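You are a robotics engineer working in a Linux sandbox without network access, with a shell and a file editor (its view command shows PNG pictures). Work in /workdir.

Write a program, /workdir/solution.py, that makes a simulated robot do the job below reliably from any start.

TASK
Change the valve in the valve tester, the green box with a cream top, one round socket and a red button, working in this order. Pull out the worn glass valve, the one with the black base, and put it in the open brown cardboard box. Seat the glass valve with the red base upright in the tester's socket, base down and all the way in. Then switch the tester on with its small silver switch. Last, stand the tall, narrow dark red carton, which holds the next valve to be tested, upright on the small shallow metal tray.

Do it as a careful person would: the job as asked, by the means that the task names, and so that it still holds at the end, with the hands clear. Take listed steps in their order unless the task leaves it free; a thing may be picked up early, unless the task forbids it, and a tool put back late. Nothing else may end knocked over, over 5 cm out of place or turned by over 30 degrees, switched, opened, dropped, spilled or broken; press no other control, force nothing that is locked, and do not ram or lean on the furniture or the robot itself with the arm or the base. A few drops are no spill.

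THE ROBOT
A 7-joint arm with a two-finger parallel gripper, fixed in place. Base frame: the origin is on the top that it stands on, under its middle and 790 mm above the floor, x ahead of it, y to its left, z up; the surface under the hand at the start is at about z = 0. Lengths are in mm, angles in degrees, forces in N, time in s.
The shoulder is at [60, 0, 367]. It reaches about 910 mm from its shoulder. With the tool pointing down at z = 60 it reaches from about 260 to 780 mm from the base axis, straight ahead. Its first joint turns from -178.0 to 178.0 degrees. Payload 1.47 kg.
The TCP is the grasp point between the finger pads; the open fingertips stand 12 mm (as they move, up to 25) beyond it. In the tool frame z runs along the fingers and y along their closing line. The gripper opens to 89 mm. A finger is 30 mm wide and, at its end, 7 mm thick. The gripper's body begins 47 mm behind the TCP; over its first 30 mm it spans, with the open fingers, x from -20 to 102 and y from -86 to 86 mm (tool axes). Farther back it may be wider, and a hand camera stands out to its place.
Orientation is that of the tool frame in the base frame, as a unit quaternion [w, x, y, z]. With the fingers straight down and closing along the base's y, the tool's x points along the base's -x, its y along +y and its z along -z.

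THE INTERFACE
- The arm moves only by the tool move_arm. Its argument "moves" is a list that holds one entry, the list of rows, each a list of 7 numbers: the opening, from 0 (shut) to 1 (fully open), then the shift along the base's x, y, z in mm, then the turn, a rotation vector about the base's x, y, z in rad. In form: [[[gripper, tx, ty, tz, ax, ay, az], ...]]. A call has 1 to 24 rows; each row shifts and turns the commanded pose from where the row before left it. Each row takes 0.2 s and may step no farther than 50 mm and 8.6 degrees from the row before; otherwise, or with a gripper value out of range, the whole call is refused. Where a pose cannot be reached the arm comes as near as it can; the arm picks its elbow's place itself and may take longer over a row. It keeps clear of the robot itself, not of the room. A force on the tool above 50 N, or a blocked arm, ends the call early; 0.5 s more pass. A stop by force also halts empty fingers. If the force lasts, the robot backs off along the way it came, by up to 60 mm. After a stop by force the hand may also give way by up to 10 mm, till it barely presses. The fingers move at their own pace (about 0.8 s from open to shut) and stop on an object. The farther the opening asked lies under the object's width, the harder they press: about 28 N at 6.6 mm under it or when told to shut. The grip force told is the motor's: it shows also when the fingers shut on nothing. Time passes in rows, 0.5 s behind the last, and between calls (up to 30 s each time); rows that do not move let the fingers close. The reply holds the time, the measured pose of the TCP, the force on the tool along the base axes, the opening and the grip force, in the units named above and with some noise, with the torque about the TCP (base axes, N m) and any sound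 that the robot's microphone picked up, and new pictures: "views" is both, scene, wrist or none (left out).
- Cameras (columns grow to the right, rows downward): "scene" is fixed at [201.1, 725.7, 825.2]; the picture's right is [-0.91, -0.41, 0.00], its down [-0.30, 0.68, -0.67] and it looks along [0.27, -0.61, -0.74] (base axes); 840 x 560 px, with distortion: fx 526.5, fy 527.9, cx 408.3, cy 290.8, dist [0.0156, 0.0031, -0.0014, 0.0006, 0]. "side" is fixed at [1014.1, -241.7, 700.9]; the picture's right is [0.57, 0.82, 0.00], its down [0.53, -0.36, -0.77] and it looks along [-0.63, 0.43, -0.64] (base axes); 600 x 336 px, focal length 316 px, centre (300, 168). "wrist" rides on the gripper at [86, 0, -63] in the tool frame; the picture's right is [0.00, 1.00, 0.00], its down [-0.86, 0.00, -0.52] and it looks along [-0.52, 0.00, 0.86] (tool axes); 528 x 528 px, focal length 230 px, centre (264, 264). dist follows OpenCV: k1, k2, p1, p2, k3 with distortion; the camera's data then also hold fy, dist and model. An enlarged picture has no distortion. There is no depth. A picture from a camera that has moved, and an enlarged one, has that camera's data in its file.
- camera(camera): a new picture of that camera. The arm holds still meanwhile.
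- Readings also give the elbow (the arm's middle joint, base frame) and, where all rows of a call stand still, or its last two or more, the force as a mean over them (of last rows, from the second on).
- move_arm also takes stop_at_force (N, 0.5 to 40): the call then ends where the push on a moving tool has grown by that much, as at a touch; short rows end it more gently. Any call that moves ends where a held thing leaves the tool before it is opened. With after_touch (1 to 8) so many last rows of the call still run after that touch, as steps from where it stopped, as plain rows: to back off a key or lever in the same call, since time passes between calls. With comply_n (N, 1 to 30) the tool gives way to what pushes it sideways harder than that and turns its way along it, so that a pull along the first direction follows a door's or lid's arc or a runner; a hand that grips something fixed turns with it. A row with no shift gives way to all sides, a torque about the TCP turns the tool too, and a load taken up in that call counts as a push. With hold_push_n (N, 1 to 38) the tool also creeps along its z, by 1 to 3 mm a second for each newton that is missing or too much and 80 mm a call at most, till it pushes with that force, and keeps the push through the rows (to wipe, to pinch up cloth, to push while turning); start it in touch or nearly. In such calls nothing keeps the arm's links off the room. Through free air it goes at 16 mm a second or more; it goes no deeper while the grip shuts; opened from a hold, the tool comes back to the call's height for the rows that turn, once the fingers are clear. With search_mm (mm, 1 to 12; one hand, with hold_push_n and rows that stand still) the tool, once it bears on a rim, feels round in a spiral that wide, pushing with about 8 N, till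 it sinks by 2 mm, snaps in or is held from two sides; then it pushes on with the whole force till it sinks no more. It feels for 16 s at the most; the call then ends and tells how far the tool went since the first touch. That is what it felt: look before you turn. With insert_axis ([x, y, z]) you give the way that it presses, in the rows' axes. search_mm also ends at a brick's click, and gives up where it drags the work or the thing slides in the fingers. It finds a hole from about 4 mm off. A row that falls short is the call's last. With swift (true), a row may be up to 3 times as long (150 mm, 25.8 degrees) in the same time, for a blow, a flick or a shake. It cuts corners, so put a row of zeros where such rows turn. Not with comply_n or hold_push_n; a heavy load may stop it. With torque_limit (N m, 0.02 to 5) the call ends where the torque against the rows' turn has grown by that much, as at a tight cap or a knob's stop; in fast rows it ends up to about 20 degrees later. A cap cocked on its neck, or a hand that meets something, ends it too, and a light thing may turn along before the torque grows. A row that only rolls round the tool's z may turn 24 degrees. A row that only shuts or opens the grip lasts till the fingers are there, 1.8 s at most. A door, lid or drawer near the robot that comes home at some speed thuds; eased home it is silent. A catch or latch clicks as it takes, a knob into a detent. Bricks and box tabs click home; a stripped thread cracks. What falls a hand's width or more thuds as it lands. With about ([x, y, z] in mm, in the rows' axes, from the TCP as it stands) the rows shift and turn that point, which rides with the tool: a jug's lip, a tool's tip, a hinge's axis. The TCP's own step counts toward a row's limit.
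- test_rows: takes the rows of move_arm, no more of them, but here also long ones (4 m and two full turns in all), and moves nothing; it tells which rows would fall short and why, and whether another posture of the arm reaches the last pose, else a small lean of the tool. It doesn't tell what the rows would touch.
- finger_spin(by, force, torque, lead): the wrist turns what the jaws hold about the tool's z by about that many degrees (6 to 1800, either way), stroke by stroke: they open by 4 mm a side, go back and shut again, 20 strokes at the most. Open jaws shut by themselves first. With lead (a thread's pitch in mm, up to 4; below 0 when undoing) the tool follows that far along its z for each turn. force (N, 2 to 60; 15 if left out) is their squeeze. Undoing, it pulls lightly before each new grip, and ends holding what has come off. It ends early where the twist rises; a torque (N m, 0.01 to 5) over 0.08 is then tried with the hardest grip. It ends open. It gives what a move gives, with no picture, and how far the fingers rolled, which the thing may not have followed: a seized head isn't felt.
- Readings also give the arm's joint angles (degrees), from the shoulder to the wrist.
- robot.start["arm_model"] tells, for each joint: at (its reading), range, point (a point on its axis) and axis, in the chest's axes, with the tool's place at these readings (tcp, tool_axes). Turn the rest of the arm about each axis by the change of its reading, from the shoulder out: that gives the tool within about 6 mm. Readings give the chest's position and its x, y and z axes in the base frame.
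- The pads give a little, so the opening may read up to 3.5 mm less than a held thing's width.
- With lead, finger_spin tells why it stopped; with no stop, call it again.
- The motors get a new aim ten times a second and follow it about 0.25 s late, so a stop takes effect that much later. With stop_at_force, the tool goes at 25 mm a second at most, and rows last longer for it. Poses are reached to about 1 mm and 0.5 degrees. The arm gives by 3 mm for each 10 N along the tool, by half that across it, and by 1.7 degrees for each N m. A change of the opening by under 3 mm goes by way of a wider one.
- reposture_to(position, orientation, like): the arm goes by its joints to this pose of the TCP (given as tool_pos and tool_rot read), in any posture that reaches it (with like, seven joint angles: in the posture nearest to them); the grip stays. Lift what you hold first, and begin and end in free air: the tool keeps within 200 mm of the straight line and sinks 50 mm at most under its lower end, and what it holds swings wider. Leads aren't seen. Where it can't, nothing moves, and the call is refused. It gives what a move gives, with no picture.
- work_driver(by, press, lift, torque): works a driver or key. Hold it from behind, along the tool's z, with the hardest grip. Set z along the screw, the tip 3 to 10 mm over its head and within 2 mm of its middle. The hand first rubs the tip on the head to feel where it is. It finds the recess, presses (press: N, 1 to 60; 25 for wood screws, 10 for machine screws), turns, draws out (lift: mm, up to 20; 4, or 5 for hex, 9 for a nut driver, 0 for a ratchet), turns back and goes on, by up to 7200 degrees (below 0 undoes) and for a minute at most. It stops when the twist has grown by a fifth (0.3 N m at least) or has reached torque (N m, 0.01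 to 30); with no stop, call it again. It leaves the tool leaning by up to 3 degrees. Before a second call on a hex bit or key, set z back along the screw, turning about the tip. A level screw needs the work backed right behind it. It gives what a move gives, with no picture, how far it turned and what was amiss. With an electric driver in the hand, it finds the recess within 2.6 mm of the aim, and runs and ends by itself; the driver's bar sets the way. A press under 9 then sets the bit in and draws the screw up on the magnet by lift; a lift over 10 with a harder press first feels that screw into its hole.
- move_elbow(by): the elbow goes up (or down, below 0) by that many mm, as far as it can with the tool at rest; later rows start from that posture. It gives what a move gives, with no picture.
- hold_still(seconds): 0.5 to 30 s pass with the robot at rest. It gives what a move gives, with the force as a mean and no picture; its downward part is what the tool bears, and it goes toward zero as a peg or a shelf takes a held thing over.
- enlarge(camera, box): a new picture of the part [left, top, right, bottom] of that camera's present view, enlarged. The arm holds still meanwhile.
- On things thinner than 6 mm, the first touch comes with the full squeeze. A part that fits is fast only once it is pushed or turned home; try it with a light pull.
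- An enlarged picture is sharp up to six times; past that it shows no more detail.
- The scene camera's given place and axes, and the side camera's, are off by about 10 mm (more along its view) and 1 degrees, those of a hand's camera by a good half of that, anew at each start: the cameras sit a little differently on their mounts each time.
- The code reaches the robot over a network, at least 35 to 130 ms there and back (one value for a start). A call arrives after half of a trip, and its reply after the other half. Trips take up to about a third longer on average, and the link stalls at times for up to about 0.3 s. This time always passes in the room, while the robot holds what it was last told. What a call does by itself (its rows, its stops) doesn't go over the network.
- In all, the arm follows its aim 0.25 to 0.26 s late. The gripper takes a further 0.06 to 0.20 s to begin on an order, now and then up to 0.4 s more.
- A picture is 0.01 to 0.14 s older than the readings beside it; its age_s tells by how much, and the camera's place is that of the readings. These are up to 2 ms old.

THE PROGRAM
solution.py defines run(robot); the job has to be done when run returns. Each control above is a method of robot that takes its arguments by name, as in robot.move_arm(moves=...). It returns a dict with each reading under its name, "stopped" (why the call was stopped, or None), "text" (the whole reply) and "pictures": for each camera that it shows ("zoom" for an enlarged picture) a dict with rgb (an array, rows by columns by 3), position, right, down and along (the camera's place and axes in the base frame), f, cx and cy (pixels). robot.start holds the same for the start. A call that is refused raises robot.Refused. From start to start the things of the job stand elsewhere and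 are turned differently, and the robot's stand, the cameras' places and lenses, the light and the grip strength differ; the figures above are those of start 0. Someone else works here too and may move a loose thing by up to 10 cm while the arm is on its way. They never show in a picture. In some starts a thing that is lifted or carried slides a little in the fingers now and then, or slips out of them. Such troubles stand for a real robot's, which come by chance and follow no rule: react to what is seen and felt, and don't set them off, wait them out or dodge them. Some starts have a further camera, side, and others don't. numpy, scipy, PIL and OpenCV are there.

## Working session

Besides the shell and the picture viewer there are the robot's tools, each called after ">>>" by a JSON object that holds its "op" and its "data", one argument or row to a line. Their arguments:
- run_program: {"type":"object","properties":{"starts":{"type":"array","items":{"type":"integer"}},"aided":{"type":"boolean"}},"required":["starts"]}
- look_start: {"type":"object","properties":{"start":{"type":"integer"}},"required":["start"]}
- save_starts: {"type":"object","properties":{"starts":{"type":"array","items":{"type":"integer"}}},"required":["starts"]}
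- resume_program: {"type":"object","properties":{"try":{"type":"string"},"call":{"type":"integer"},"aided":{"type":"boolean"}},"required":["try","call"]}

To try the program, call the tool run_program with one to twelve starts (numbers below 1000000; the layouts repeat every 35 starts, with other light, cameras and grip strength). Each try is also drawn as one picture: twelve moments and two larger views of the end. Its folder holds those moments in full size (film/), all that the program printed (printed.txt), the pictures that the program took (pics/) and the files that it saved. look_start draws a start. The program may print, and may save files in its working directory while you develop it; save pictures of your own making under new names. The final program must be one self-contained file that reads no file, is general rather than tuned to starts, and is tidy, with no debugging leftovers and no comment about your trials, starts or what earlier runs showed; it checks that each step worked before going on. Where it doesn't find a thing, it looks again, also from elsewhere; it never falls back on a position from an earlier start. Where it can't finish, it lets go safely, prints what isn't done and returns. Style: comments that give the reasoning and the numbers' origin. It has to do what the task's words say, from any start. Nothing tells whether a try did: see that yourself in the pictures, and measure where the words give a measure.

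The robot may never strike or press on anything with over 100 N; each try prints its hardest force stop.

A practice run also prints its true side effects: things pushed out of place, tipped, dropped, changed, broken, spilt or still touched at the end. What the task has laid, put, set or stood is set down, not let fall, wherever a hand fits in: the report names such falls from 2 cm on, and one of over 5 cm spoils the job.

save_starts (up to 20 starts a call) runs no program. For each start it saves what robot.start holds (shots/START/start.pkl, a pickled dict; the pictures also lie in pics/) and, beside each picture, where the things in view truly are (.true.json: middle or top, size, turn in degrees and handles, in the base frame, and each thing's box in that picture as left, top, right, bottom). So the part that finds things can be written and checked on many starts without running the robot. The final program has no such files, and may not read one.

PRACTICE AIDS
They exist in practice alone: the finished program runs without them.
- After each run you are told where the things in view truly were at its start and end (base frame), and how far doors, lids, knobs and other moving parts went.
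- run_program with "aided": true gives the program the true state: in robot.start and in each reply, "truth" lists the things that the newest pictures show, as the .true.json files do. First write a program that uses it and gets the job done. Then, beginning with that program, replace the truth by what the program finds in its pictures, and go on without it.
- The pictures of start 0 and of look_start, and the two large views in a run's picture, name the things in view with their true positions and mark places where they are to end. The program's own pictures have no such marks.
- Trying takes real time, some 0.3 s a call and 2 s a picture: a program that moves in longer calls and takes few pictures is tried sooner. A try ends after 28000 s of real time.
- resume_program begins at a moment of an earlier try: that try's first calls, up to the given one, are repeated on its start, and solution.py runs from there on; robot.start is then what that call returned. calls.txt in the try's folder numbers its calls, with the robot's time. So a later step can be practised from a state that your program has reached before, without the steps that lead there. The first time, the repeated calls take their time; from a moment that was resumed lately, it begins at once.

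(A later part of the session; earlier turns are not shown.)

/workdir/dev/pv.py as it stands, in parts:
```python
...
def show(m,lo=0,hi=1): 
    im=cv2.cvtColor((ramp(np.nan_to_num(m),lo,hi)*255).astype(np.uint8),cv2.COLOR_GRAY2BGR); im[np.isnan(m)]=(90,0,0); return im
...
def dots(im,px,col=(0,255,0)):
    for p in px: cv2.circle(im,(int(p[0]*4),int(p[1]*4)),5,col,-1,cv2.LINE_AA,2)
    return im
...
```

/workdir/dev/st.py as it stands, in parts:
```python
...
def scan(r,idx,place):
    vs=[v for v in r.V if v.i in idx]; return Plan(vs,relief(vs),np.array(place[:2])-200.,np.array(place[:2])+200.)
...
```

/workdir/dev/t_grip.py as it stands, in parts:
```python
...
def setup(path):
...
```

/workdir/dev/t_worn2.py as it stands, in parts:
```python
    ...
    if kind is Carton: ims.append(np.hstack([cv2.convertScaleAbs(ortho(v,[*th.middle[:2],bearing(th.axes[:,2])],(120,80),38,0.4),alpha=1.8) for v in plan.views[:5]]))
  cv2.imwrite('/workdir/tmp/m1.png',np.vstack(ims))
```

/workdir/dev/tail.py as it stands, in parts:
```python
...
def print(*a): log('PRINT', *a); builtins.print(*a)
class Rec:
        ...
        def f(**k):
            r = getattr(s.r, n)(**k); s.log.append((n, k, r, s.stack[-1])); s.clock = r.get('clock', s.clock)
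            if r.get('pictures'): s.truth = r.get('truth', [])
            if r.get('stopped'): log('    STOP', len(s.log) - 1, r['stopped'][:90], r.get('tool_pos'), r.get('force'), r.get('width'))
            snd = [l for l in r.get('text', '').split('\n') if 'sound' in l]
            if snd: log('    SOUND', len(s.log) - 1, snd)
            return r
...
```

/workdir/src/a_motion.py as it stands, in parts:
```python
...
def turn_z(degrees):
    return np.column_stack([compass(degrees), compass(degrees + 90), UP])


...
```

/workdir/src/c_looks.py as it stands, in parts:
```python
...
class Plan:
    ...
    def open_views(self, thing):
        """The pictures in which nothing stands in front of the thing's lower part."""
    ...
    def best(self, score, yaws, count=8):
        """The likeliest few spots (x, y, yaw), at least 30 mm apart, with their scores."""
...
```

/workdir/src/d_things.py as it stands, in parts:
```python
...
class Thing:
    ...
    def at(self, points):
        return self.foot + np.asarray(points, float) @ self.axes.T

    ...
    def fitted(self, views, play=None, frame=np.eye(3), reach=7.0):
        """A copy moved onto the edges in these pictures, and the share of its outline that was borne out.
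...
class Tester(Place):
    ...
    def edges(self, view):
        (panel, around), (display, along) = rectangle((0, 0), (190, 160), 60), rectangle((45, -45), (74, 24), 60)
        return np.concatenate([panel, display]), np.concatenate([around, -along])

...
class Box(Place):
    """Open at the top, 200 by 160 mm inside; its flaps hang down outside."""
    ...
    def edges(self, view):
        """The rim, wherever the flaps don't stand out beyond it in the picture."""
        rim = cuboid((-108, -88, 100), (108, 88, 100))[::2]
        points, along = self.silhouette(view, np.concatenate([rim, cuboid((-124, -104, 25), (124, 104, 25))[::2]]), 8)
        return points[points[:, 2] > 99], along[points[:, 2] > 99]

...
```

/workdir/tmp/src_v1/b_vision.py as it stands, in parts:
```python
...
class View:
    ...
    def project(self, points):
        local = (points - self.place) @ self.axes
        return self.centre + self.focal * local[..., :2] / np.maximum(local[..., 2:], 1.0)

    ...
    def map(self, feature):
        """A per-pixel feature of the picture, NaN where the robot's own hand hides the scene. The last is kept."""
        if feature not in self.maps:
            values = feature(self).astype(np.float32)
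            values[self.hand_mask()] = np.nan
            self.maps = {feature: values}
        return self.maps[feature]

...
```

>>> {"op": "run_program", "data": {
  "starts": [71,73,76,77,79,82,87,89],
  "aided": true
}}

```text
start 71: the program ran to its end; ended at 326 s after 159 calls; force stops 0; side effects: none; picture: runs/014_start71/film.png
truly, at the start (base frame, mm): power valve middle [732.0, -53.0, 105.0], turned -45.0 degrees; mailing carton middle [430.0, 479.0, 50.0], turned -64.0 degrees; power valve middle [322.0, 342.0, 41.0], turned 58.0 degrees; valve tester socket top [732.0, -53.0, 63.0], turned -135.0 degrees; valve tester power switch middle [753.0, 68.0, 72.0], turned to -0.0 degrees (shut 0.0, open 50.0); boxed power valve middle [593.0, 222.0, 48.0], turned -59.0 degrees; parts tray middle [691.0, 161.0, 7.0], turned -42.0 degrees; soldering station heat knob middle [527.0, -209.0, 62.0], turned to 0.0 degrees (shut 0.0, open 270.0); fume extractor fan wheel middle [432.0, -346.0, 115.0], turned to 0.0 degrees (shut 0.0, open 360.0); soldering station power switch middle [577.0, -155.0, 64.0], turned to -0.0 degrees (shut 0.0, open 50.0); metronome pendulum catch middle [446.0, 148.0, 202.0], turned to -0.0 degrees (shut 0.0, open 70.0); solder wire dispenser middle [371.0, -102.0, 31.0], turned -135.0 degrees; soldering iron middle [412.0, 13.0, 43.0], turned -135.0 degrees; jack plug with its wire hooked on middle [235.0, -128.0, 88.0], turned -135.0 degrees; fume extractor middle [431.0, -346.0, 101.0], turned -135.0 degrees; soldering station middle [566.0, -212.0, 48.0], turned -135.0 degrees
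truly, at the end (base frame, mm): power valve middle [429.0, 474.0, 47.0], turned 43.0 degrees; mailing carton middle [430.0, 479.0, 50.0], turned -64.0 degrees; power valve middle [733.0, -51.0, 105.0], turned 5.0 degrees; valve tester socket top [732.0, -53.0, 63.0], turned -135.0 degrees; valve tester power switch middle [760.0, 60.0, 72.0], turned to 50.0 degrees (shut 0.0, open 50.0); boxed power valve middle [693.0, 161.0, 50.0], turned -46.0 degrees; parts tray middle [691.0, 161.0, 7.0], turned -42.0 degrees; battery meter test button middle [724.0, 229.0, 29.0], slid to -0.0 (shut 0.0, open 2.0); valve tester test button middle [714.0, 36.0, 63.0], slid to -0.0 (shut 0.0, open 2.0); battery meter middle [764.0, 227.0, 22.0], turned -135.0 degrees; radio microphone pack middle [650.0, 290.0, 28.0], turned -135.0 degrees; valve tester middle [735.0, -14.0, 39.0], turned -135.0 degrees; radio microphone pack middle [700.0, 340.0, 28.0], turned -135.0 degrees; metronome pendulum catch middle [446.0, 148.0, 202.0], turned to -0.0 degrees (shut 0.0, open 70.0); metronome middle [471.0, 123.0, 105.0], turned -135.0 degrees; metronome pendulum middle [440.0, 154.0, 131.0], turned to 0.0 degrees (shut -28.0, open 28.0)
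truly, parts that move: valve tester power switch turns from 0 (shut) to 50 (open) degrees: -0 at the start, -0 to 50 on the way, 50 at the end; soldering station heat knob turns from 0 (shut) to 270 (open) degrees: 0 at the start, 0 to 0 on the way, 0 at the end; fume extractor fan wheel turns from 0 (shut) to 360 (open) degrees: 0 at the start, 0 to 0 on the way, 0 at the end; soldering station power switch turns from 0 (shut) to 50 (open) degrees: -0 at the start, -0 to -0 on the way, -0 at the end; metronome pendulum catch turns from 0 (shut) to 70 (open) degrees: -0 at the start, -0 to -0 on the way, -0 at the end; metronome pendulum turns from -28 (shut) to 28 (open) degrees: 0 at the start, 0 to 0 on the way, 0 at the end; metronome winding key turns from 0 (shut) to 360 (open) degrees: -0 at the start, -0 to -0 on the way, -0 at the end; valve tester test button slides from 0 (shut) to 2 (open) mm: -0 at the start, -0 to -0 on the way, -0 at the end
Trying again: the cardboard box is no longer where it was
Trying again: the valve with the red base is no longer where it was
Trying again: the dark red carton is no longer where it was
All steps are done.

start 73: the program ran to its end; ended at 999 s after 442 calls; force stops 0; side effects: none; picture: runs/014_start73/film.png
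truly, at the start (base frame, mm): power valve middle [732.0, -53.0, 105.0], turned -45.0 degrees; mailing carton middle [627.0, 653.0, 50.0], turned 163.0 degrees; power valve middle [515.0, 23.0, 41.0], turned 69.0 degrees; valve tester socket top [732.0, -53.0, 63.0], turned -135.0 degrees; valve tester power switch middle [753.0, 68.0, 72.0], turned to -0.0 degrees (shut 0.0, open 50.0); boxed power valve middle [421.0, 234.0, 48.0], turned 66.0 degrees; parts tray middle [642.0, 149.0, 7.0], turned 15.0 degrees; metronome pendulum catch middle [446.0, 148.0, 202.0], turned to -0.0 degrees (shut 0.0, open 70.0); metronome pendulum middle [440.0, 154.0, 131.0], turned to 0.0 degrees (shut -28.0, open 28.0); metronome middle [471.0, 123.0, 105.0], turned -135.0 degrees; metronome winding key middle [424.0, 71.0, 40.0], turned to -0.0 degrees (shut 0.0, open 360.0); soldering iron middle [412.0, 13.0, 43.0], turned -135.0 degrees; jack plug with its wire hooked on middle [235.0, -128.0, 88.0], turned -135.0 degrees; solder wire dispenser middle [371.0, -102.0, 31.0], turned -135.0 degrees; spring vice sprung jaw middle [218.0, -135.0, 77.0], slid to 0.5 (shut 0.0, open 16.0); radio microphone pack middle [597.0, 343.0, 28.0], turned -135.0 degrees
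truly, at the end (base frame, mm): power valve middle [45.0, 186.0, 15.0], turned 13.0 degrees; mailing carton middle [627.0, 653.0, 50.0], turned 163.0 degrees; power valve middle [515.0, 23.0, 41.0], turned 69.0 degrees; valve tester socket top [732.0, -53.0, 63.0], turned -135.0 degrees; valve tester power switch middle [753.0, 68.0, 72.0], turned to -0.0 degrees (shut 0.0, open 50.0); boxed power valve middle [421.0, 234.0, 48.0], turned 66.0 degrees; parts tray middle [642.0, 149.0, 7.0], turned 15.0 degrees; valve tester test button middle [714.0, 36.0, 63.0], slid to -0.0 (shut 0.0, open 2.0); metronome pendulum catch middle [446.0, 148.0, 202.0], turned to -0.0 degrees (shut 0.0, open 70.0); soldering iron cord middle [581.0, -77.0, 11.0]; soldering station power switch middle [577.0, -155.0, 64.0], turned to -0.0 degrees (shut 0.0, open 50.0); soldering iron middle [412.0, 13.0, 43.0], turned -135.0 degrees; metronome middle [471.0, 123.0, 105.0], turned -135.0 degrees; metronome pendulum middle [440.0, 154.0, 131.0], turned to 0.0 degrees (shut -28.0, open 28.0); valve tester middle [735.0, -14.0, 39.0], turned -135.0 degrees; metronome winding key middle [424.0, 71.0, 40.0], turned to -0.0 degrees (shut 0.0, open 360.0)
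truly, parts that move: valve tester power switch turns from 0 (shut) to 50 (open) degrees: -0 at the start, -0 to -0 on the way, -0 at the end; metronome pendulum catch turns from 0 (shut) to 70 (open) degrees: -0 at the start, -0 to -0 on the way, -0 at the end; metronome pendulum turns from -28 (shut) to 28 (open) degrees: 0 at the start, 0 to 0 on the way, 0 at the end; metronome winding key turns from 0 (shut) to 360 (open) degrees: -0 at the start, -0 to -0 on the way, -0 at the end; spring vice sprung jaw slides from 0 (shut) to 16 (open) mm: 0.5 at the start, 0.5 to 0.5 on the way, 0.5 at the end; soldering station power switch turns from 0 (shut) to 50 (open) degrees: -0 at the start, -0 to -0 on the way, -0 at the end; soldering station heat knob turns from 0 (shut) to 270 (open) degrees: 0 at the start, 0 to 0 on the way, 0 at the end; valve tester test button slides from 0 (shut) to 2 (open) mm: -0 at the start, -0 to -0 on the way, -0 at the end
Trying again: the cardboard box is no longer where it was
Trying again: the cardboard box isn't found
Trying again: the cardboard box isn't found
Trying again: the cardboard box isn't found
Trying again: the cardboard box isn't found
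Trying again: the valve with the black base slipped out of the fingers
Trying again: the cardboard box isn't found
Trying again: the cardboard box isn't found
Not done: putting the worn valve in the box; seating the new valve; switching the tester on; standing the carton on the tray

start 76: the program ran to its end; ended at 327 s after 163 calls; force stops 0; side effects: none; picture: runs/014_start76/film.png
truly, at the start (base frame, mm): power valve middle [732.0, -53.0, 105.0], turned -45.0 degrees; mailing carton middle [536.0, 537.0, 50.0], turned -38.0 degrees; power valve middle [333.0, 217.0, 41.0], turned -48.0 degrees; valve tester socket top [732.0, -53.0, 63.0], turned -135.0 degrees; valve tester power switch middle [753.0, 68.0, 72.0], turned to -0.0 degrees (shut 0.0, open 50.0); boxed power valve middle [487.0, 315.0, 48.0], turned -19.0 degrees; parts tray middle [609.0, 91.0, 7.0], turned -141.0 degrees; metronome pendulum catch middle [446.0, 148.0, 202.0], turned to -0.0 degrees (shut 0.0, open 70.0); metronome pendulum middle [440.0, 154.0, 131.0], turned to 0.0 degrees (shut -28.0, open 28.0); metronome middle [471.0, 123.0, 105.0], turned -135.0 degrees; radio microphone pack middle [597.0, 343.0, 28.0], turned -135.0 degrees; metronome winding key middle [424.0, 71.0, 40.0], turned to -0.0 degrees (shut 0.0, open 360.0); radio microphone pack middle [650.0, 290.0, 28.0], turned -135.0 degrees; radio microphone pack middle [647.0, 393.0, 28.0], turned -135.0 degrees
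truly, at the end (base frame, mm): power valve middle [541.0, 537.0, 47.0], turned 48.0 degrees; mailing carton middle [536.0, 537.0, 50.0], turned -38.0 degrees; power valve middle [732.0, -53.0, 105.0], turned -90.0 degrees; valve tester socket top [732.0, -53.0, 63.0], turned -135.0 degrees; valve tester power switch middle [760.0, 60.0, 72.0], turned to 50.0 degrees (shut 0.0, open 50.0); boxed power valve middle [609.0, 90.0, 50.0], turned 39.0 degrees; parts tray middle [610.0, 91.0, 7.0], turned -141.0 degrees; valve tester test button middle [714.0, 36.0, 63.0], slid to -0.0 (shut 0.0, open 2.0); metronome pendulum catch middle [446.0, 148.0, 202.0], turned to -0.0 degrees (shut 0.0, open 70.0); metronome pendulum middle [440.0, 154.0, 131.0], turned to 0.0 degrees (shut -28.0, open 28.0); metronome middle [471.0, 123.0, 105.0], turned -135.0 degrees; valve tester middle [735.0, -14.0, 39.0], turned -135.0 degrees; metronome winding key middle [424.0, 71.0, 40.0], turned to -0.0 degrees (shut 0.0, open 360.0); battery meter test button middle [724.0, 229.0, 29.0], slid to -0.0 (shut 0.0, open 2.0); soldering iron cord middle [581.0, -77.0, 11.0]; soldering iron middle [412.0, 13.0, 43.0], turned -135.0 degrees
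truly, parts that move: valve tester power switch turns from 0 (shut) to 50 (open) degrees: -0 at the start, -0 to 50 on the way, 50 at the end; metronome pendulum catch turns from 0 (shut) to 70 (open) degrees: -0 at the start, -0 to -0 on the way, -0 at the end; metronome pendulum turns from -28 (shut) to 28 (open) degrees: 0 at the start, 0 to 0 on the way, 0 at the end; metronome winding key turns from 0 (shut) to 360 (open) degrees: -0 at the start, -0 to -0 on the way, -0 at the end; soldering station power switch turns from 0 (shut) to 50 (open) degrees: -0 at the start, -0 to -0 on the way, -0 at the end; soldering station heat knob turns from 0 (shut) to 270 (open) degrees: 0 at the start, 0 to 0 on the way, 0 at the end; valve tester test button slides from 0 (shut) to 2 (open) mm: -0 at the start, -0 to -0 on the way, -0 at the end; battery meter test button slides from 0 (shut) to 2 (open) mm: -0 at the start, -0 to -0 on the way, -0 at the end
Trying again: the cardboard box is no longer where it was
Trying again: the dark red carton has shifted
Trying again: the metal tray is no longer where it was
All steps are done.

start 77: the program ran to its end; ended at 277 s after 134 calls; force stops 0; side effects: none; picture: runs/014_start77/film.png
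truly, at the start (base frame, mm): power valve middle [732.0, -53.0, 105.0], turned -45.0 degrees; mailing carton middle [494.0, 497.0, 50.0], turned 67.0 degrees; power valve middle [377.0, 304.0, 41.0], turned 58.0 degrees; valve tester socket top [732.0, -53.0, 63.0], turned -135.0 degrees; valve tester power switch middle [753.0, 68.0, 72.0], turned to -0.0 degrees (shut 0.0, open 50.0); boxed power valve middle [476.0, 246.0, 48.0], turned 126.0 degrees; parts tray middle [563.0, 212.0, 7.0], turned 57.0 degrees; metronome pendulum catch middle [446.0, 148.0, 202.0], turned to -0.0 degrees (shut 0.0, open 70.0); metronome pendulum middle [440.0, 154.0, 131.0], turned to 0.0 degrees (shut -28.0, open 28.0); metronome middle [471.0, 123.0, 105.0], turned -135.0 degrees; metronome winding key middle [424.0, 71.0, 40.0], turned to -0.0 degrees (shut 0.0, open 360.0); soldering iron middle [412.0, 13.0, 43.0], turned -135.0 degrees; jack plug with its wire hooked on middle [235.0, -128.0, 88.0], turned -135.0 degrees; solder wire dispenser middle [371.0, -102.0, 31.0], turned -135.0 degrees; spring vice sprung jaw middle [218.0, -135.0, 77.0], slid to 0.5 (shut 0.0, open 16.0); radio microphone pack middle [597.0, 343.0, 28.0], turned -135.0 degrees
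truly, at the end (base frame, mm): power valve middle [491.0, 490.0, 47.0], turned 19.0 degrees; mailing carton middle [494.0, 497.0, 50.0], turned 67.0 degrees; power valve middle [733.0, -53.0, 105.0], turned -34.0 degrees; valve tester socket top [732.0, -53.0, 63.0], turned -135.0 degrees; valve tester power switch middle [760.0, 60.0, 72.0], turned to 49.4 degrees (shut 0.0, open 50.0); boxed power valve middle [563.0, 212.0, 50.0], turned 143.0 degrees; parts tray middle [563.0, 212.0, 7.0], turned 57.0 degrees; metronome pendulum catch middle [446.0, 148.0, 202.0], turned to -0.0 degrees (shut 0.0, open 70.0); metronome pendulum middle [440.0, 154.0, 131.0], turned to 0.0 degrees (shut -28.0, open 28.0); metronome middle [471.0, 123.0, 105.0], turned -135.0 degrees; radio microphone pack middle [650.0, 290.0, 28.0], turned -135.0 degrees; radio microphone pack middle [597.0, 343.0, 28.0], turned -135.0 degrees; battery meter test button middle [724.0, 229.0, 29.0], slid to -0.0 (shut 0.0, open 2.0); radio microphone pack middle [700.0, 340.0, 28.0], turned -135.0 degrees; radio microphone pack middle [647.0, 393.0, 28.0], turned -135.0 degrees; battery meter middle [764.0, 227.0, 22.0], turned -135.0 degrees
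truly, parts that move: valve tester power switch turns from 0 (shut) to 50 (open) degrees: -0 at the start, -0 to 50 on the way, 49.4 at the end; metronome pendulum catch turns from 0 (shut) to 70 (open) degrees: -0 at the start, -0 to -0 on the way, -0 at the end; metronome pendulum turns from -28 (shut) to 28 (open) degrees: 0 at the start, 0 to 0 on the way, 0 at the end; metronome winding key turns from 0 (shut) to 360 (open) degrees: -0 at the start, -0 to -0 on the way, -0 at the end; spring vice sprung jaw slides from 0 (shut) to 16 (open) mm: 0.5 at the start, 0.5 to 0.5 on the way, 0.5 at the end; soldering station power switch turns from 0 (shut) to 50 (open) degrees: -0 at the start, -0 to -0 on the way, -0 at the end; soldering station heat knob turns from 0 (shut) to 270 (open) degrees: 0 at the start, 0 to 0 on the way, 0 at the end; valve tester test button slides from 0 (shut) to 2 (open) mm: -0 at the start, -0 to -0 on the way, -0 at the end
Trying again: the metal tray is no longer where it was
All steps are done.

start 79: the program ran to its end; ended at 272 s after 136 calls; force stops 0; side effects: none; picture: runs/014_start79/film.png
truly, at the start (base frame, mm): power valve middle [767.0, -17.0, 105.0], turned -45.0 degrees; mailing carton middle [390.0, 382.0, 50.0], turned -117.0 degrees; power valve middle [525.0, 275.0, 41.0], turned 106.0 degrees; valve tester socket top [767.0, -17.0, 63.0], turned -135.0 degrees; valve tester power switch middle [788.0, 103.0, 72.0], turned to -0.0 degrees (shut 0.0, open 50.0); boxed power valve middle [649.0, 251.0, 48.0], turned -169.0 degrees; parts tray middle [726.0, 196.0, 7.0], turned -42.0 degrees; metronome pendulum catch middle [481.0, 184.0, 202.0], turned to -0.0 degrees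 (shut 0.0, open 70.0); soldering iron middle [447.0, 48.0, 43.0], turned -135.0 degrees; soldering station heat knob middle [563.0, -173.0, 62.0], turned to 0.0 degrees (shut 0.0, open 270.0); solder wire dispenser middle [406.0, -67.0, 31.0], turned -135.0 degrees; jack plug with its wire hooked on middle [270.0, -92.0, 88.0], turned -135.0 degrees; soldering station power switch middle [612.0, -119.0, 64.0], turned to -0.0 degrees (shut 0.0, open 50.0); metronome pendulum middle [476.0, 189.0, 131.0], turned to 0.0 degrees (shut -28.0, open 28.0); fume extractor fan wheel middle [467.0, -311.0, 115.0], turned to 0.0 degrees (shut 0.0, open 360.0); spring vice sprung jaw middle [254.0, -100.0, 77.0], slid to 0.5 (shut 0.0, open 16.0)
truly, at the end (base frame, mm): power valve middle [396.0, 363.0, 47.0], turned 13.0 degrees; mailing carton middle [390.0, 382.0, 50.0], turned -117.0 degrees; power valve middle [768.0, -17.0, 105.0], turned 74.0 degrees; valve tester socket top [767.0, -17.0, 63.0], turned -135.0 degrees; valve tester power switch middle [796.0, 95.0, 72.0], turned to 50.0 degrees (shut 0.0, open 50.0); boxed power valve middle [724.0, 196.0, 50.0], turned -134.0 degrees; parts tray middle [726.0, 196.0, 7.0], turned -42.0 degrees; battery meter test button middle [759.0, 265.0, 29.0], slid to -0.0 (shut 0.0, open 2.0); valve tester test button middle [750.0, 71.0, 63.0], slid to -0.0 (shut 0.0, open 2.0); battery meter middle [799.0, 262.0, 22.0], turned -135.0 degrees; radio microphone pack middle [686.0, 326.0, 28.0], turned -135.0 degrees; valve tester middle [771.0, 22.0, 39.0], turned -135.0 degrees; radio microphone pack middle [735.0, 375.0, 28.0], turned -135.0 degrees; metronome pendulum catch middle [481.0, 184.0, 202.0], turned to -0.0 degrees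 (shut 0.0, open 70.0); metronome middle [507.0, 158.0, 105.0], turned -135.0 degrees; metronome pendulum middle [476.0, 189.0, 131.0], turned to 0.0 degrees (shut -28.0, open 28.0)
truly, parts that move: valve tester power switch turns from 0 (shut) to 50 (open) degrees: -0 at the start, -0 to 50 on the way, 50 at the end; metronome pendulum catch turns from 0 (shut) to 70 (open) degrees: -0 at the start, -0 to -0 on the way, -0 at the end; soldering station heat knob turns from 0 (shut) to 270 (open) degrees: 0 at the start, 0 to 0 on the way, 0 at the end; soldering station power switch turns from 0 (shut) to 50 (open) degrees: -0 at the start, -0 to -0 on the way, -0 at the end; metronome pendulum turns from -28 (shut) to 28 (open) degrees: 0 at the start, 0 to 0 on the way, 0 at the end; fume extractor fan wheel turns from 0 (shut) to 360 (open) degrees: 0 at the start, 0 to 0 on the way, 0 at the end; spring vice sprung jaw slides from 0 (shut) to 16 (open) mm: 0.5 at the start, 0.5 to 0.5 on the way, 0.5 at the end; metronome winding key turns from 0 (shut) to 360 (open) degrees: -0 at the start, -0 to -0 on the way, -0 at the end
Trying again: the cardboard box has shifted
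Trying again: the valve with the red base is no longer where it was
All steps are done.

start 82: the program ran to its end; ended at 335 s after 161 calls; force stops 0; side effects: none; picture: runs/014_start82/film.png
truly, at the start (base frame, mm): power valve middle [732.0, -53.0, 105.0], turned -45.0 degrees; mailing carton middle [395.0, 467.0, 50.0], turned 51.0 degrees; power valve middle [365.0, 207.0, 41.0], turned 146.0 degrees; valve tester socket top [732.0, -53.0, 63.0], turned -135.0 degrees; valve tester power switch middle [753.0, 68.0, 72.0], turned to -0.0 degrees (shut 0.0, open 50.0); boxed power valve middle [551.0, 200.0, 48.0], turned 162.0 degrees; parts tray middle [631.0, 146.0, 7.0], turned 36.0 degrees; metronome pendulum catch middle [446.0, 148.0, 202.0], turned to -0.0 degrees (shut 0.0, open 70.0); metronome pendulum middle [440.0, 154.0, 131.0], turned to 0.0 degrees (shut -28.0, open 28.0); metronome middle [471.0, 123.0, 105.0], turned -135.0 degrees; metronome winding key middle [424.0, 71.0, 40.0], turned to -0.0 degrees (shut 0.0, open 360.0); soldering iron middle [412.0, 13.0, 43.0], turned -135.0 degrees; solder wire dispenser middle [371.0, -102.0, 31.0], turned -135.0 degrees; valve tester test button middle [714.0, 36.0, 63.0], slid to -0.0 (shut 0.0, open 2.0); soldering station power switch middle [577.0, -155.0, 64.0], turned to -0.0 degrees (shut 0.0, open 50.0); soldering iron cord middle [581.0, -77.0, 11.0]
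truly, at the end (base frame, mm): power valve middle [391.0, 464.0, 47.0], turned 94.0 degrees; mailing carton middle [395.0, 467.0, 50.0], turned 51.0 degrees; power valve middle [733.0, -52.0, 105.0], turned 116.0 degrees; valve tester socket top [732.0, -53.0, 63.0], turned -135.0 degrees; valve tester power switch middle [760.0, 60.0, 72.0], turned to 50.0 degrees (shut 0.0, open 50.0); boxed power valve middle [631.0, 145.0, 50.0], turned 125.0 degrees; parts tray middle [631.0, 146.0, 7.0], turned 36.0 degrees; metronome pendulum catch middle [446.0, 148.0, 202.0], turned to -0.0 degrees (shut 0.0, open 70.0); valve tester test button middle [714.0, 36.0, 63.0], slid to -0.0 (shut 0.0, open 2.0); metronome pendulum middle [440.0, 154.0, 131.0], turned to 0.0 degrees (shut -28.0, open 28.0); battery meter test button middle [724.0, 229.0, 29.0], slid to -0.0 (shut 0.0, open 2.0); metronome middle [471.0, 123.0, 105.0], turned -135.0 degrees; radio microphone pack middle [650.0, 290.0, 28.0], turned -135.0 degrees; battery meter middle [764.0, 227.0, 22.0], turned -135.0 degrees; valve tester middle [735.0, -14.0, 39.0], turned -135.0 degrees; radio microphone pack middle [597.0, 343.0, 28.0], turned -135.0 degrees
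truly, parts that move: valve tester power switch turns from 0 (shut) to 50 (open) degrees: -0 at the start, -0 to 50 on the way, 50 at the end; metronome pendulum catch turns from 0 (shut) to 70 (open) degrees: -0 at the start, -0 to -0 on the way, -0 at the end; metronome pendulum turns from -28 (shut) to 28 (open) degrees: 0 at the start, 0 to 0 on the way, 0 at the end; metronome winding key turns from 0 (shut) to 360 (open) degrees: -0 at the start, -0 to -0 on the way, -0 at the end; valve tester test button slides from 0 (shut) to 2 (open) mm: -0 at the start, -0 to -0 on the way, -0 at the end; soldering station power switch turns from 0 (shut) to 50 (open) degrees: -0 at the start, -0 to -0 on the way, -0 at the end; soldering station heat knob turns from 0 (shut) to 270 (open) degrees: 0 at the start, 0 to 0 on the way, 0 at the end; spring vice sprung jaw slides from 0 (shut) to 16 (open) mm: 0.5 at the start, 0.5 to 0.5 on the way, 0.5 at the end
Trying again: the cardboard box is no longer where it was
Trying again: the valve with the red base is no longer where it was
Trying again: the metal tray is no longer where it was
All steps are done.

start 87: the program ran to its end; ended at 308 s after 146 calls; force stops 0; side effects: none; picture: runs/014_start87/film.png
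truly, at the start (base frame, mm): power valve middle [732.0, -13.0, 101.0], turned -39.0 degrees; mailing carton middle [461.0, 409.0, 50.0], turned 40.0 degrees; power valve middle [372.0, 195.0, 41.0], turned -34.0 degrees; valve tester socket top [732.0, -53.0, 63.0], turned -135.0 degrees; valve tester power switch middle [753.0, 68.0, 72.0], turned to -0.0 degrees (shut 0.0, open 50.0); boxed power valve middle [631.0, 61.0, 48.0], turned -36.0 degrees; parts tray middle [691.0, 161.0, 7.0], turned -42.0 degrees; metronome pendulum catch middle [446.0, 148.0, 202.0], turned to -0.0 degrees (shut 0.0, open 70.0); metronome pendulum middle [440.0, 154.0, 131.0], turned to 0.0 degrees (shut -28.0, open 28.0)
truly, at the end (base frame, mm): power valve middle [447.0, 418.0, 47.0], turned -22.0 degrees; mailing carton middle [461.0, 409.0, 50.0], turned 40.0 degrees; power valve middle [734.0, -54.0, 105.0], turned -90.0 degrees; valve tester socket top [732.0, -53.0, 63.0], turned -135.0 degrees; valve tester power switch middle [760.0, 60.0, 72.0], turned to 50.0 degrees (shut 0.0, open 50.0); boxed power valve middle [689.0, 161.0, 50.0], turned 45.0 degrees; parts tray middle [691.0, 161.0, 7.0], turned -42.0 degrees; battery meter test button middle [724.0, 229.0, 29.0], slid to -0.0 (shut 0.0, open 2.0); valve tester test button middle [714.0, 36.0, 63.0], slid to -0.0 (shut 0.0, open 2.0); battery meter middle [764.0, 227.0, 22.0], turned -135.0 degrees; radio microphone pack middle [650.0, 290.0, 28.0], turned -135.0 degrees; valve tester middle [735.0, -14.0, 39.0], turned -135.0 degrees; radio microphone pack middle [700.0, 340.0, 28.0], turned -135.0 degrees; metronome pendulum catch middle [446.0, 148.0, 202.0], turned to -0.0 degrees (shut 0.0, open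 70.0); metronome middle [471.0, 123.0, 105.0], turned -135.0 degrees; metronome pendulum middle [440.0, 154.0, 131.0], turned to 0.0 degrees (shut -28.0, open 28.0)
truly, parts that move: valve tester power switch turns from 0 (shut) to 50 (open) degrees: -0 at the start, -0 to 50 on the way, 50 at the end; metronome pendulum catch turns from 0 (shut) to 70 (open) degrees: -0 at the start, -0 to -0 on the way, -0 at the end; metronome pendulum turns from -28 (shut) to 28 (open) degrees: 0 at the start, 0 to 0 on the way, 0 at the end; metronome winding key turns from 0 (shut) to 360 (open) degrees: -0 at the start, -0 to -0 on the way, -0 at the end; soldering station power switch turns from 0 (shut) to 50 (open) degrees: -0 at the start, -0 to -0 on the way, -0 at the end; soldering station heat knob turns from 0 (shut) to 270 (open) degrees: 0 at the start, 0 to 0 on the way, 0 at the end; valve tester test button slides from 0 (shut) to 2 (open) mm: -0 at the start, -0 to -0 on the way, -0 at the end; battery meter test button slides from 0 (shut) to 2 (open) mm: -0 at the start, -0 to -0 on the way, -0 at the end
Trying again: the cardboard box is no longer where it was
Trying again: the valve with the red base is no longer where it was
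All steps are done.

start 89: the program ran to its end; ended at 270 s after 136 calls; force stops 0; side effects: none; picture: runs/014_start89/film.png
truly, at the start (base frame, mm): power valve middle [769.0, -51.0, 101.0], turned 10.0 degrees; mailing carton middle [382.0, 464.0, 50.0], turned 49.0 degrees; power valve middle [621.0, 109.0, 41.0], turned -92.0 degrees; valve tester socket top [732.0, -53.0, 63.0], turned -135.0 degrees; valve tester power switch middle [753.0, 68.0, 72.0], turned to -0.0 degrees (shut 0.0, open 50.0); boxed power valve middle [444.0, 265.0, 48.0], turned -79.0 degrees; parts tray middle [691.0, 161.0, 7.0], turned -42.0 degrees; metronome pendulum catch middle [446.0, 148.0, 202.0], turned to -0.0 degrees (shut 0.0, open 70.0); metronome pendulum middle [440.0, 154.0, 131.0], turned to 0.0 degrees (shut -28.0, open 28.0); metronome middle [471.0, 123.0, 105.0], turned -135.0 degrees; metronome winding key middle [424.0, 71.0, 40.0], turned to -0.0 degrees (shut 0.0, open 360.0)
truly, at the end (base frame, mm): power valve middle [367.0, 468.0, 47.0], turned 101.0 degrees; mailing carton middle [382.0, 464.0, 50.0], turned 49.0 degrees; power valve middle [733.0, -52.0, 105.0], turned -118.0 degrees; valve tester socket top [732.0, -53.0, 63.0], turned -135.0 degrees; valve tester power switch middle [760.0, 60.0, 72.0], turned to 50.0 degrees (shut 0.0, open 50.0); boxed power valve middle [689.0, 162.0, 50.0], turned -136.0 degrees; parts tray middle [691.0, 161.0, 7.0], turned -42.0 degrees; battery meter test button middle [724.0, 229.0, 29.0], slid to -0.0 (shut 0.0, open 2.0); valve tester test button middle [714.0, 36.0, 63.0], slid to -0.0 (shut 0.0, open 2.0); battery meter middle [764.0, 227.0, 22.0], turned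 -135.0 degrees; radio microphone pack middle [650.0, 290.0, 28.0], turned -135.0 degrees; valve tester middle [735.0, -14.0, 39.0], turned -135.0 degrees; radio microphone pack middle [700.0, 340.0, 28.0], turned -135.0 degrees; metronome pendulum catch middle [446.0, 148.0, 202.0], turned to -0.0 degrees (shut 0.0, open 70.0); metronome middle [471.0, 123.0, 105.0], turned -135.0 degrees; metronome pendulum middle [440.0, 154.0, 131.0], turned to 0.0 degrees (shut -28.0, open 28.0)
truly, parts that move: valve tester power switch turns from 0 (shut) to 50 (open) degrees: -0 at the start, -0 to 50 on the way, 50 at the end; metronome pendulum catch turns from 0 (shut) to 70 (open) degrees: -0 at the start, -0 to -0 on the way, -0 at the end; metronome pendulum turns from -28 (shut) to 28 (open) degrees: 0 at the start, 0 to 0 on the way, 0 at the end; metronome winding key turns from 0 (shut) to 360 (open) degrees: -0 at the start, -0 to -0 on the way, -0 at the end; soldering station power switch turns from 0 (shut) to 50 (open) degrees: -0 at the start, -0 to -0 on the way, -0 at the end; soldering station heat knob turns from 0 (shut) to 270 (open) degrees: 0 at the start, 0 to 0 on the way, 0 at the end; valve tester test button slides from 0 (shut) to 2 (open) mm: -0 at the start, -0 to -0 on the way, -0 at the end; battery meter test button slides from 0 (shut) to 2 (open) mm: -0 at the start, -0 to -0 on the way, -0 at the end
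Trying again: the cardboard box is no longer where it was
Trying again: the valve with the red base has shifted
All steps are done.
```

```bash
cd /workdir; grep -h -A1 "HOOK" runs/014_start73/trace.txt | cut -c1-160; sed -n '/survey(0)/,$p' runs/014_start73/trace.txt | cut -c1-190 | head -50; echo; for n in 71 76 77 79 82 87 89; do grep -B1 "confirm(WornValve)" runs/014_start$n/trace.txt | grep fit | cut -c1-120; done
```

```text
HOOK moved Box [-19.8 -15.3   0. ] 0
HOOK moved Tray [ -5.5 -10.7   0. ] 0
HOOK moved RedValve [97.4 22.5  0. ] 0
[33-32 t68 c23.6] plan_take(WornValve[731.9 -52.8  64. ] y0 t0, Box[607.6 634.    0. ] y163 t0) -> (18.37, [731.9 -52.8 126.   -4.5  28. ]) 
[1-32 t68 c64.9] survey(0) -> True 
HOOK moved Box [-19.8 -15.3   0. ] 0
HOOK moved Tray [ -5.5 -10.7   0. ] 0
HOOK moved RedValve [97.4 22.5  0. ] 0
[33-32 t68 c23.6] plan_take(WornValve[731.9 -52.8  64. ] y0 t0, Box[607.6 634.    0. ] y163 t0) -> (18.37, [731.9 -52.8 126.   -4.5  28. ]) 
      fit 0.95 Tester[735.7 -13.8   0. ] y-135 t0 err[0.1 0.3 1. ] ttNone
[34-34 t102 c0.1] confirm(Tester) -> [0.2 0.1 0. ] 
[33-42 t114 c0.1] take(WornValve, [731.9 -52.8 126.   -4.5  28. ]) -> None 
      fit 0.00 Box[607.6 634.    0. ] y163 t0 err[-19.4 -19.    0. ] tt0
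[44-44 t120 c0.0] confirm(Box) -> ! 
[43-44 t120 c1.0] put(Box[607.6 634.    0. ] y163 t0) -> ! 
PRINT Trying again: the cardboard box is no longer where it was
[45-45 t121 c0.0] back_off() -> None 
      fit 0.38 Box[625.4 643.5   0. ] y163 t0 err[-1.6 -9.5  0. ] tt0
[56-55 t134 c4.3] recognise(Box, Plan) -> None 
[66-65 t158 c0.8] recognise(Box, Plan) -> None 
[76-75 t180 c0.7] recognise(Box, Plan) -> None 
[86-85 t205 c0.7] recognise(Box, Plan) -> None 
[96-95 t229 c0.8] recognise(Box, Plan) -> None 
[106-105 t250 c0.5] recognise(Box, Plan) -> None 
PRINT Trying again: the cardboard box isn't found
[106-105 t250 c0.0] back_off() -> None 
[116-115 t272 c2.6] recognise(Box, Plan) -> None 
[126-125 t292 c0.7] recognise(Box, Plan) -> None 
[136-135 t312 c0.6] recognise(Box, Plan) -> None 
[146-145 t336 c0.8] recognise(Box, Plan) -> None 
[156-155 t361 c0.7] recognise(Box, Plan) -> None 
[166-165 t382 c0.6] recognise(Box, Plan) -> None 
PRINT Trying again: the cardboard box isn't found
[166-165 t382 c0.0] back_off() -> None 
      fit 0.34 Box[625.2 643.5   0. ] y163 t0 err[-1.8 -9.5  0. ] tt0
[176-175 t405 c3.8] recognise(Box, Plan) -> None 
[186-185 t428 c0.8] recognise(Box, Plan) -> None 
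[196-195 t448 c0.8] recognise(Box, Plan) -> None 
[206-205 t474 c0.6] recognise(Box, Plan) -> None 
[216-215 t498 c0.6] recognise(Box, Plan) -> None 
[226-225 t520 c0.7] recognise(Box, Plan) -> None 
PRINT Trying again: the cardboard box isn't found
[226-225 t520 c0.0] back_off() -> None 
[236-235 t543 c2.8] recognise(Box, Plan) -> None 
[246-245 t565 c0.7] recognise(Box, Plan) -> None 
[256-255 t586 c0.8] recognise(Box, Plan) -> None 
[266-265 t611 c0.6] recognise(Box, Plan) -> None 
[276-275 t635 c0.8] recognise(Box, Plan) -> None 
[286-285 t656 c0.8] recognise(Box, Plan) -> None 
PRINT Trying again: the cardboard box isn't found
[286-285 t656 c0.0] back_off() -> None 
[296-295 t679 c4.5] recognise(Box, Plan) -> None 
[306-305 t703 c0.6] recognise(Box, Plan) -> None 
[316-315 t723 c0.7] recognise(Box, Plan) -> None 

      fit 0.63 WornValve[428.5 473.5   6.1] y97 t0 err[-0.3 -0.7 -0.4] tt0
      fit 0.55 WornValve[540.9 537.1   6. ] y93 t0 err[-0.1  0.1 -0.5] tt0
      fit 0.63 WornValve[490.3 489.6   6.1] y64 t0 err[-0.6 -0.7 -0.4] tt0
      fit 0.67 WornValve[395.8 362.1   6.1] y58 t0 err[-0.2 -0.8 -0.4] tt0
      fit 0.64 WornValve[390.7 463.3   6. ] y139 t0 err[-0.3 -0.7 -0.5] tt0
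      fit 0.68 WornValve[731.9 -13.3  60. ] y0 t0 err[-0.1 -0.3 -0.5] tt0
      fit 0.67 WornValve[447.4 418.2   6. ] y8 t0 err[ 0.5  0.2 -0.5] tt0
      fit 0.64 WornValve[768.2 -51.8  60. ] y0 t0 err[-0.8 -0.8 -0.5] tt0
      fit 0.59 WornValve[366.7 467.2   6. ] y91 t0 err[-0.4 -0.8 -0.5] tt0
```

```bash
cd /workdir/dev; cat > t_box2.py <<'EOF'
from st import *
r=setup('../runs/014_start73'); vs=[v for v in r.V if 44<=v.i<=55]; t=Box([627,653,0],turn_z(163)); ims=[]
for v in vs:
    print(v.i,v.place,t.fitted([v])[1],t.fitted([v])[0].foot)
    im=bgr(v,1.3); p,a=t.edges(v); dots(im,v.project(t.at(p))); ims.append(im)
    ims.append(show(v.map(ochre),-.2,1.2))
cv2.imwrite('/workdir/tmp/m1.png',cv2.resize(np.vstack([np.hstack(ims[i:i+4]) for i in range(0,12,4)]),None,fx=.8,fy=.8,interpolation=cv2.INTER_AREA))
plan=scan(r,range(46,56),(608,634))
for spot,sc in plan.best(Box.score,Box.yaws): 
    b=Box([*spot[:2],0],turn_z(spot[2])); f=b.fitted(plan.views); print(spot,sc,len(plan.open_views(b)),f[1],f[0].foot)
EOF
timeout 300 python3 t_box2.py
```

```text
44 [599.6 655.8 283.1] 0.8205388129039177 [628.1 649.9   0. ]
47 [549.4 567.8 294.3] 0.04114360226236677 [626.  653.3   0. ]
49 [489.1 620.9 294.4] 0.0 [627. 653.   0.]
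51 [470.6 544.4 293.7] 0.0 [627. 653.   0.]
53 [538.3 485.6 293.2] 0.01065282314811358 [628.3 652.6   0. ]
55 [611.  514.8 294.6] 0.2922241552735339 [629.4 652.3   0. ]
[624. 644. 165.] 0.3139915 5 0.3819204650207734 [625.4 643.6   0. ]
[609. 617. 145.] 0.25323787 5 0.0270976932878613 [614.1 614.8   0. ]
[585. 635. 145.] 0.19652994 5 0.008494472070243349 [590.  631.4   0. ]
[558. 653. 145.] 0.15640894 5 0.01096452021356728 [559.5 651.7   0. ]
[606. 587. 165.] 0.15484995 5 0.04489037885751793 [609.  590.1   0. ]
[609. 671.  75.] 0.15436058 5 0.04517287014603286 [612.8 670.    0. ]
[651. 659.  70.] 0.13576083 5 0.07925810037391125 [651.6 658.8   0. ]
[579. 605.  55.] 0.13433087 5 0.010854916987119823 [575.2 600.6   0. ]
```

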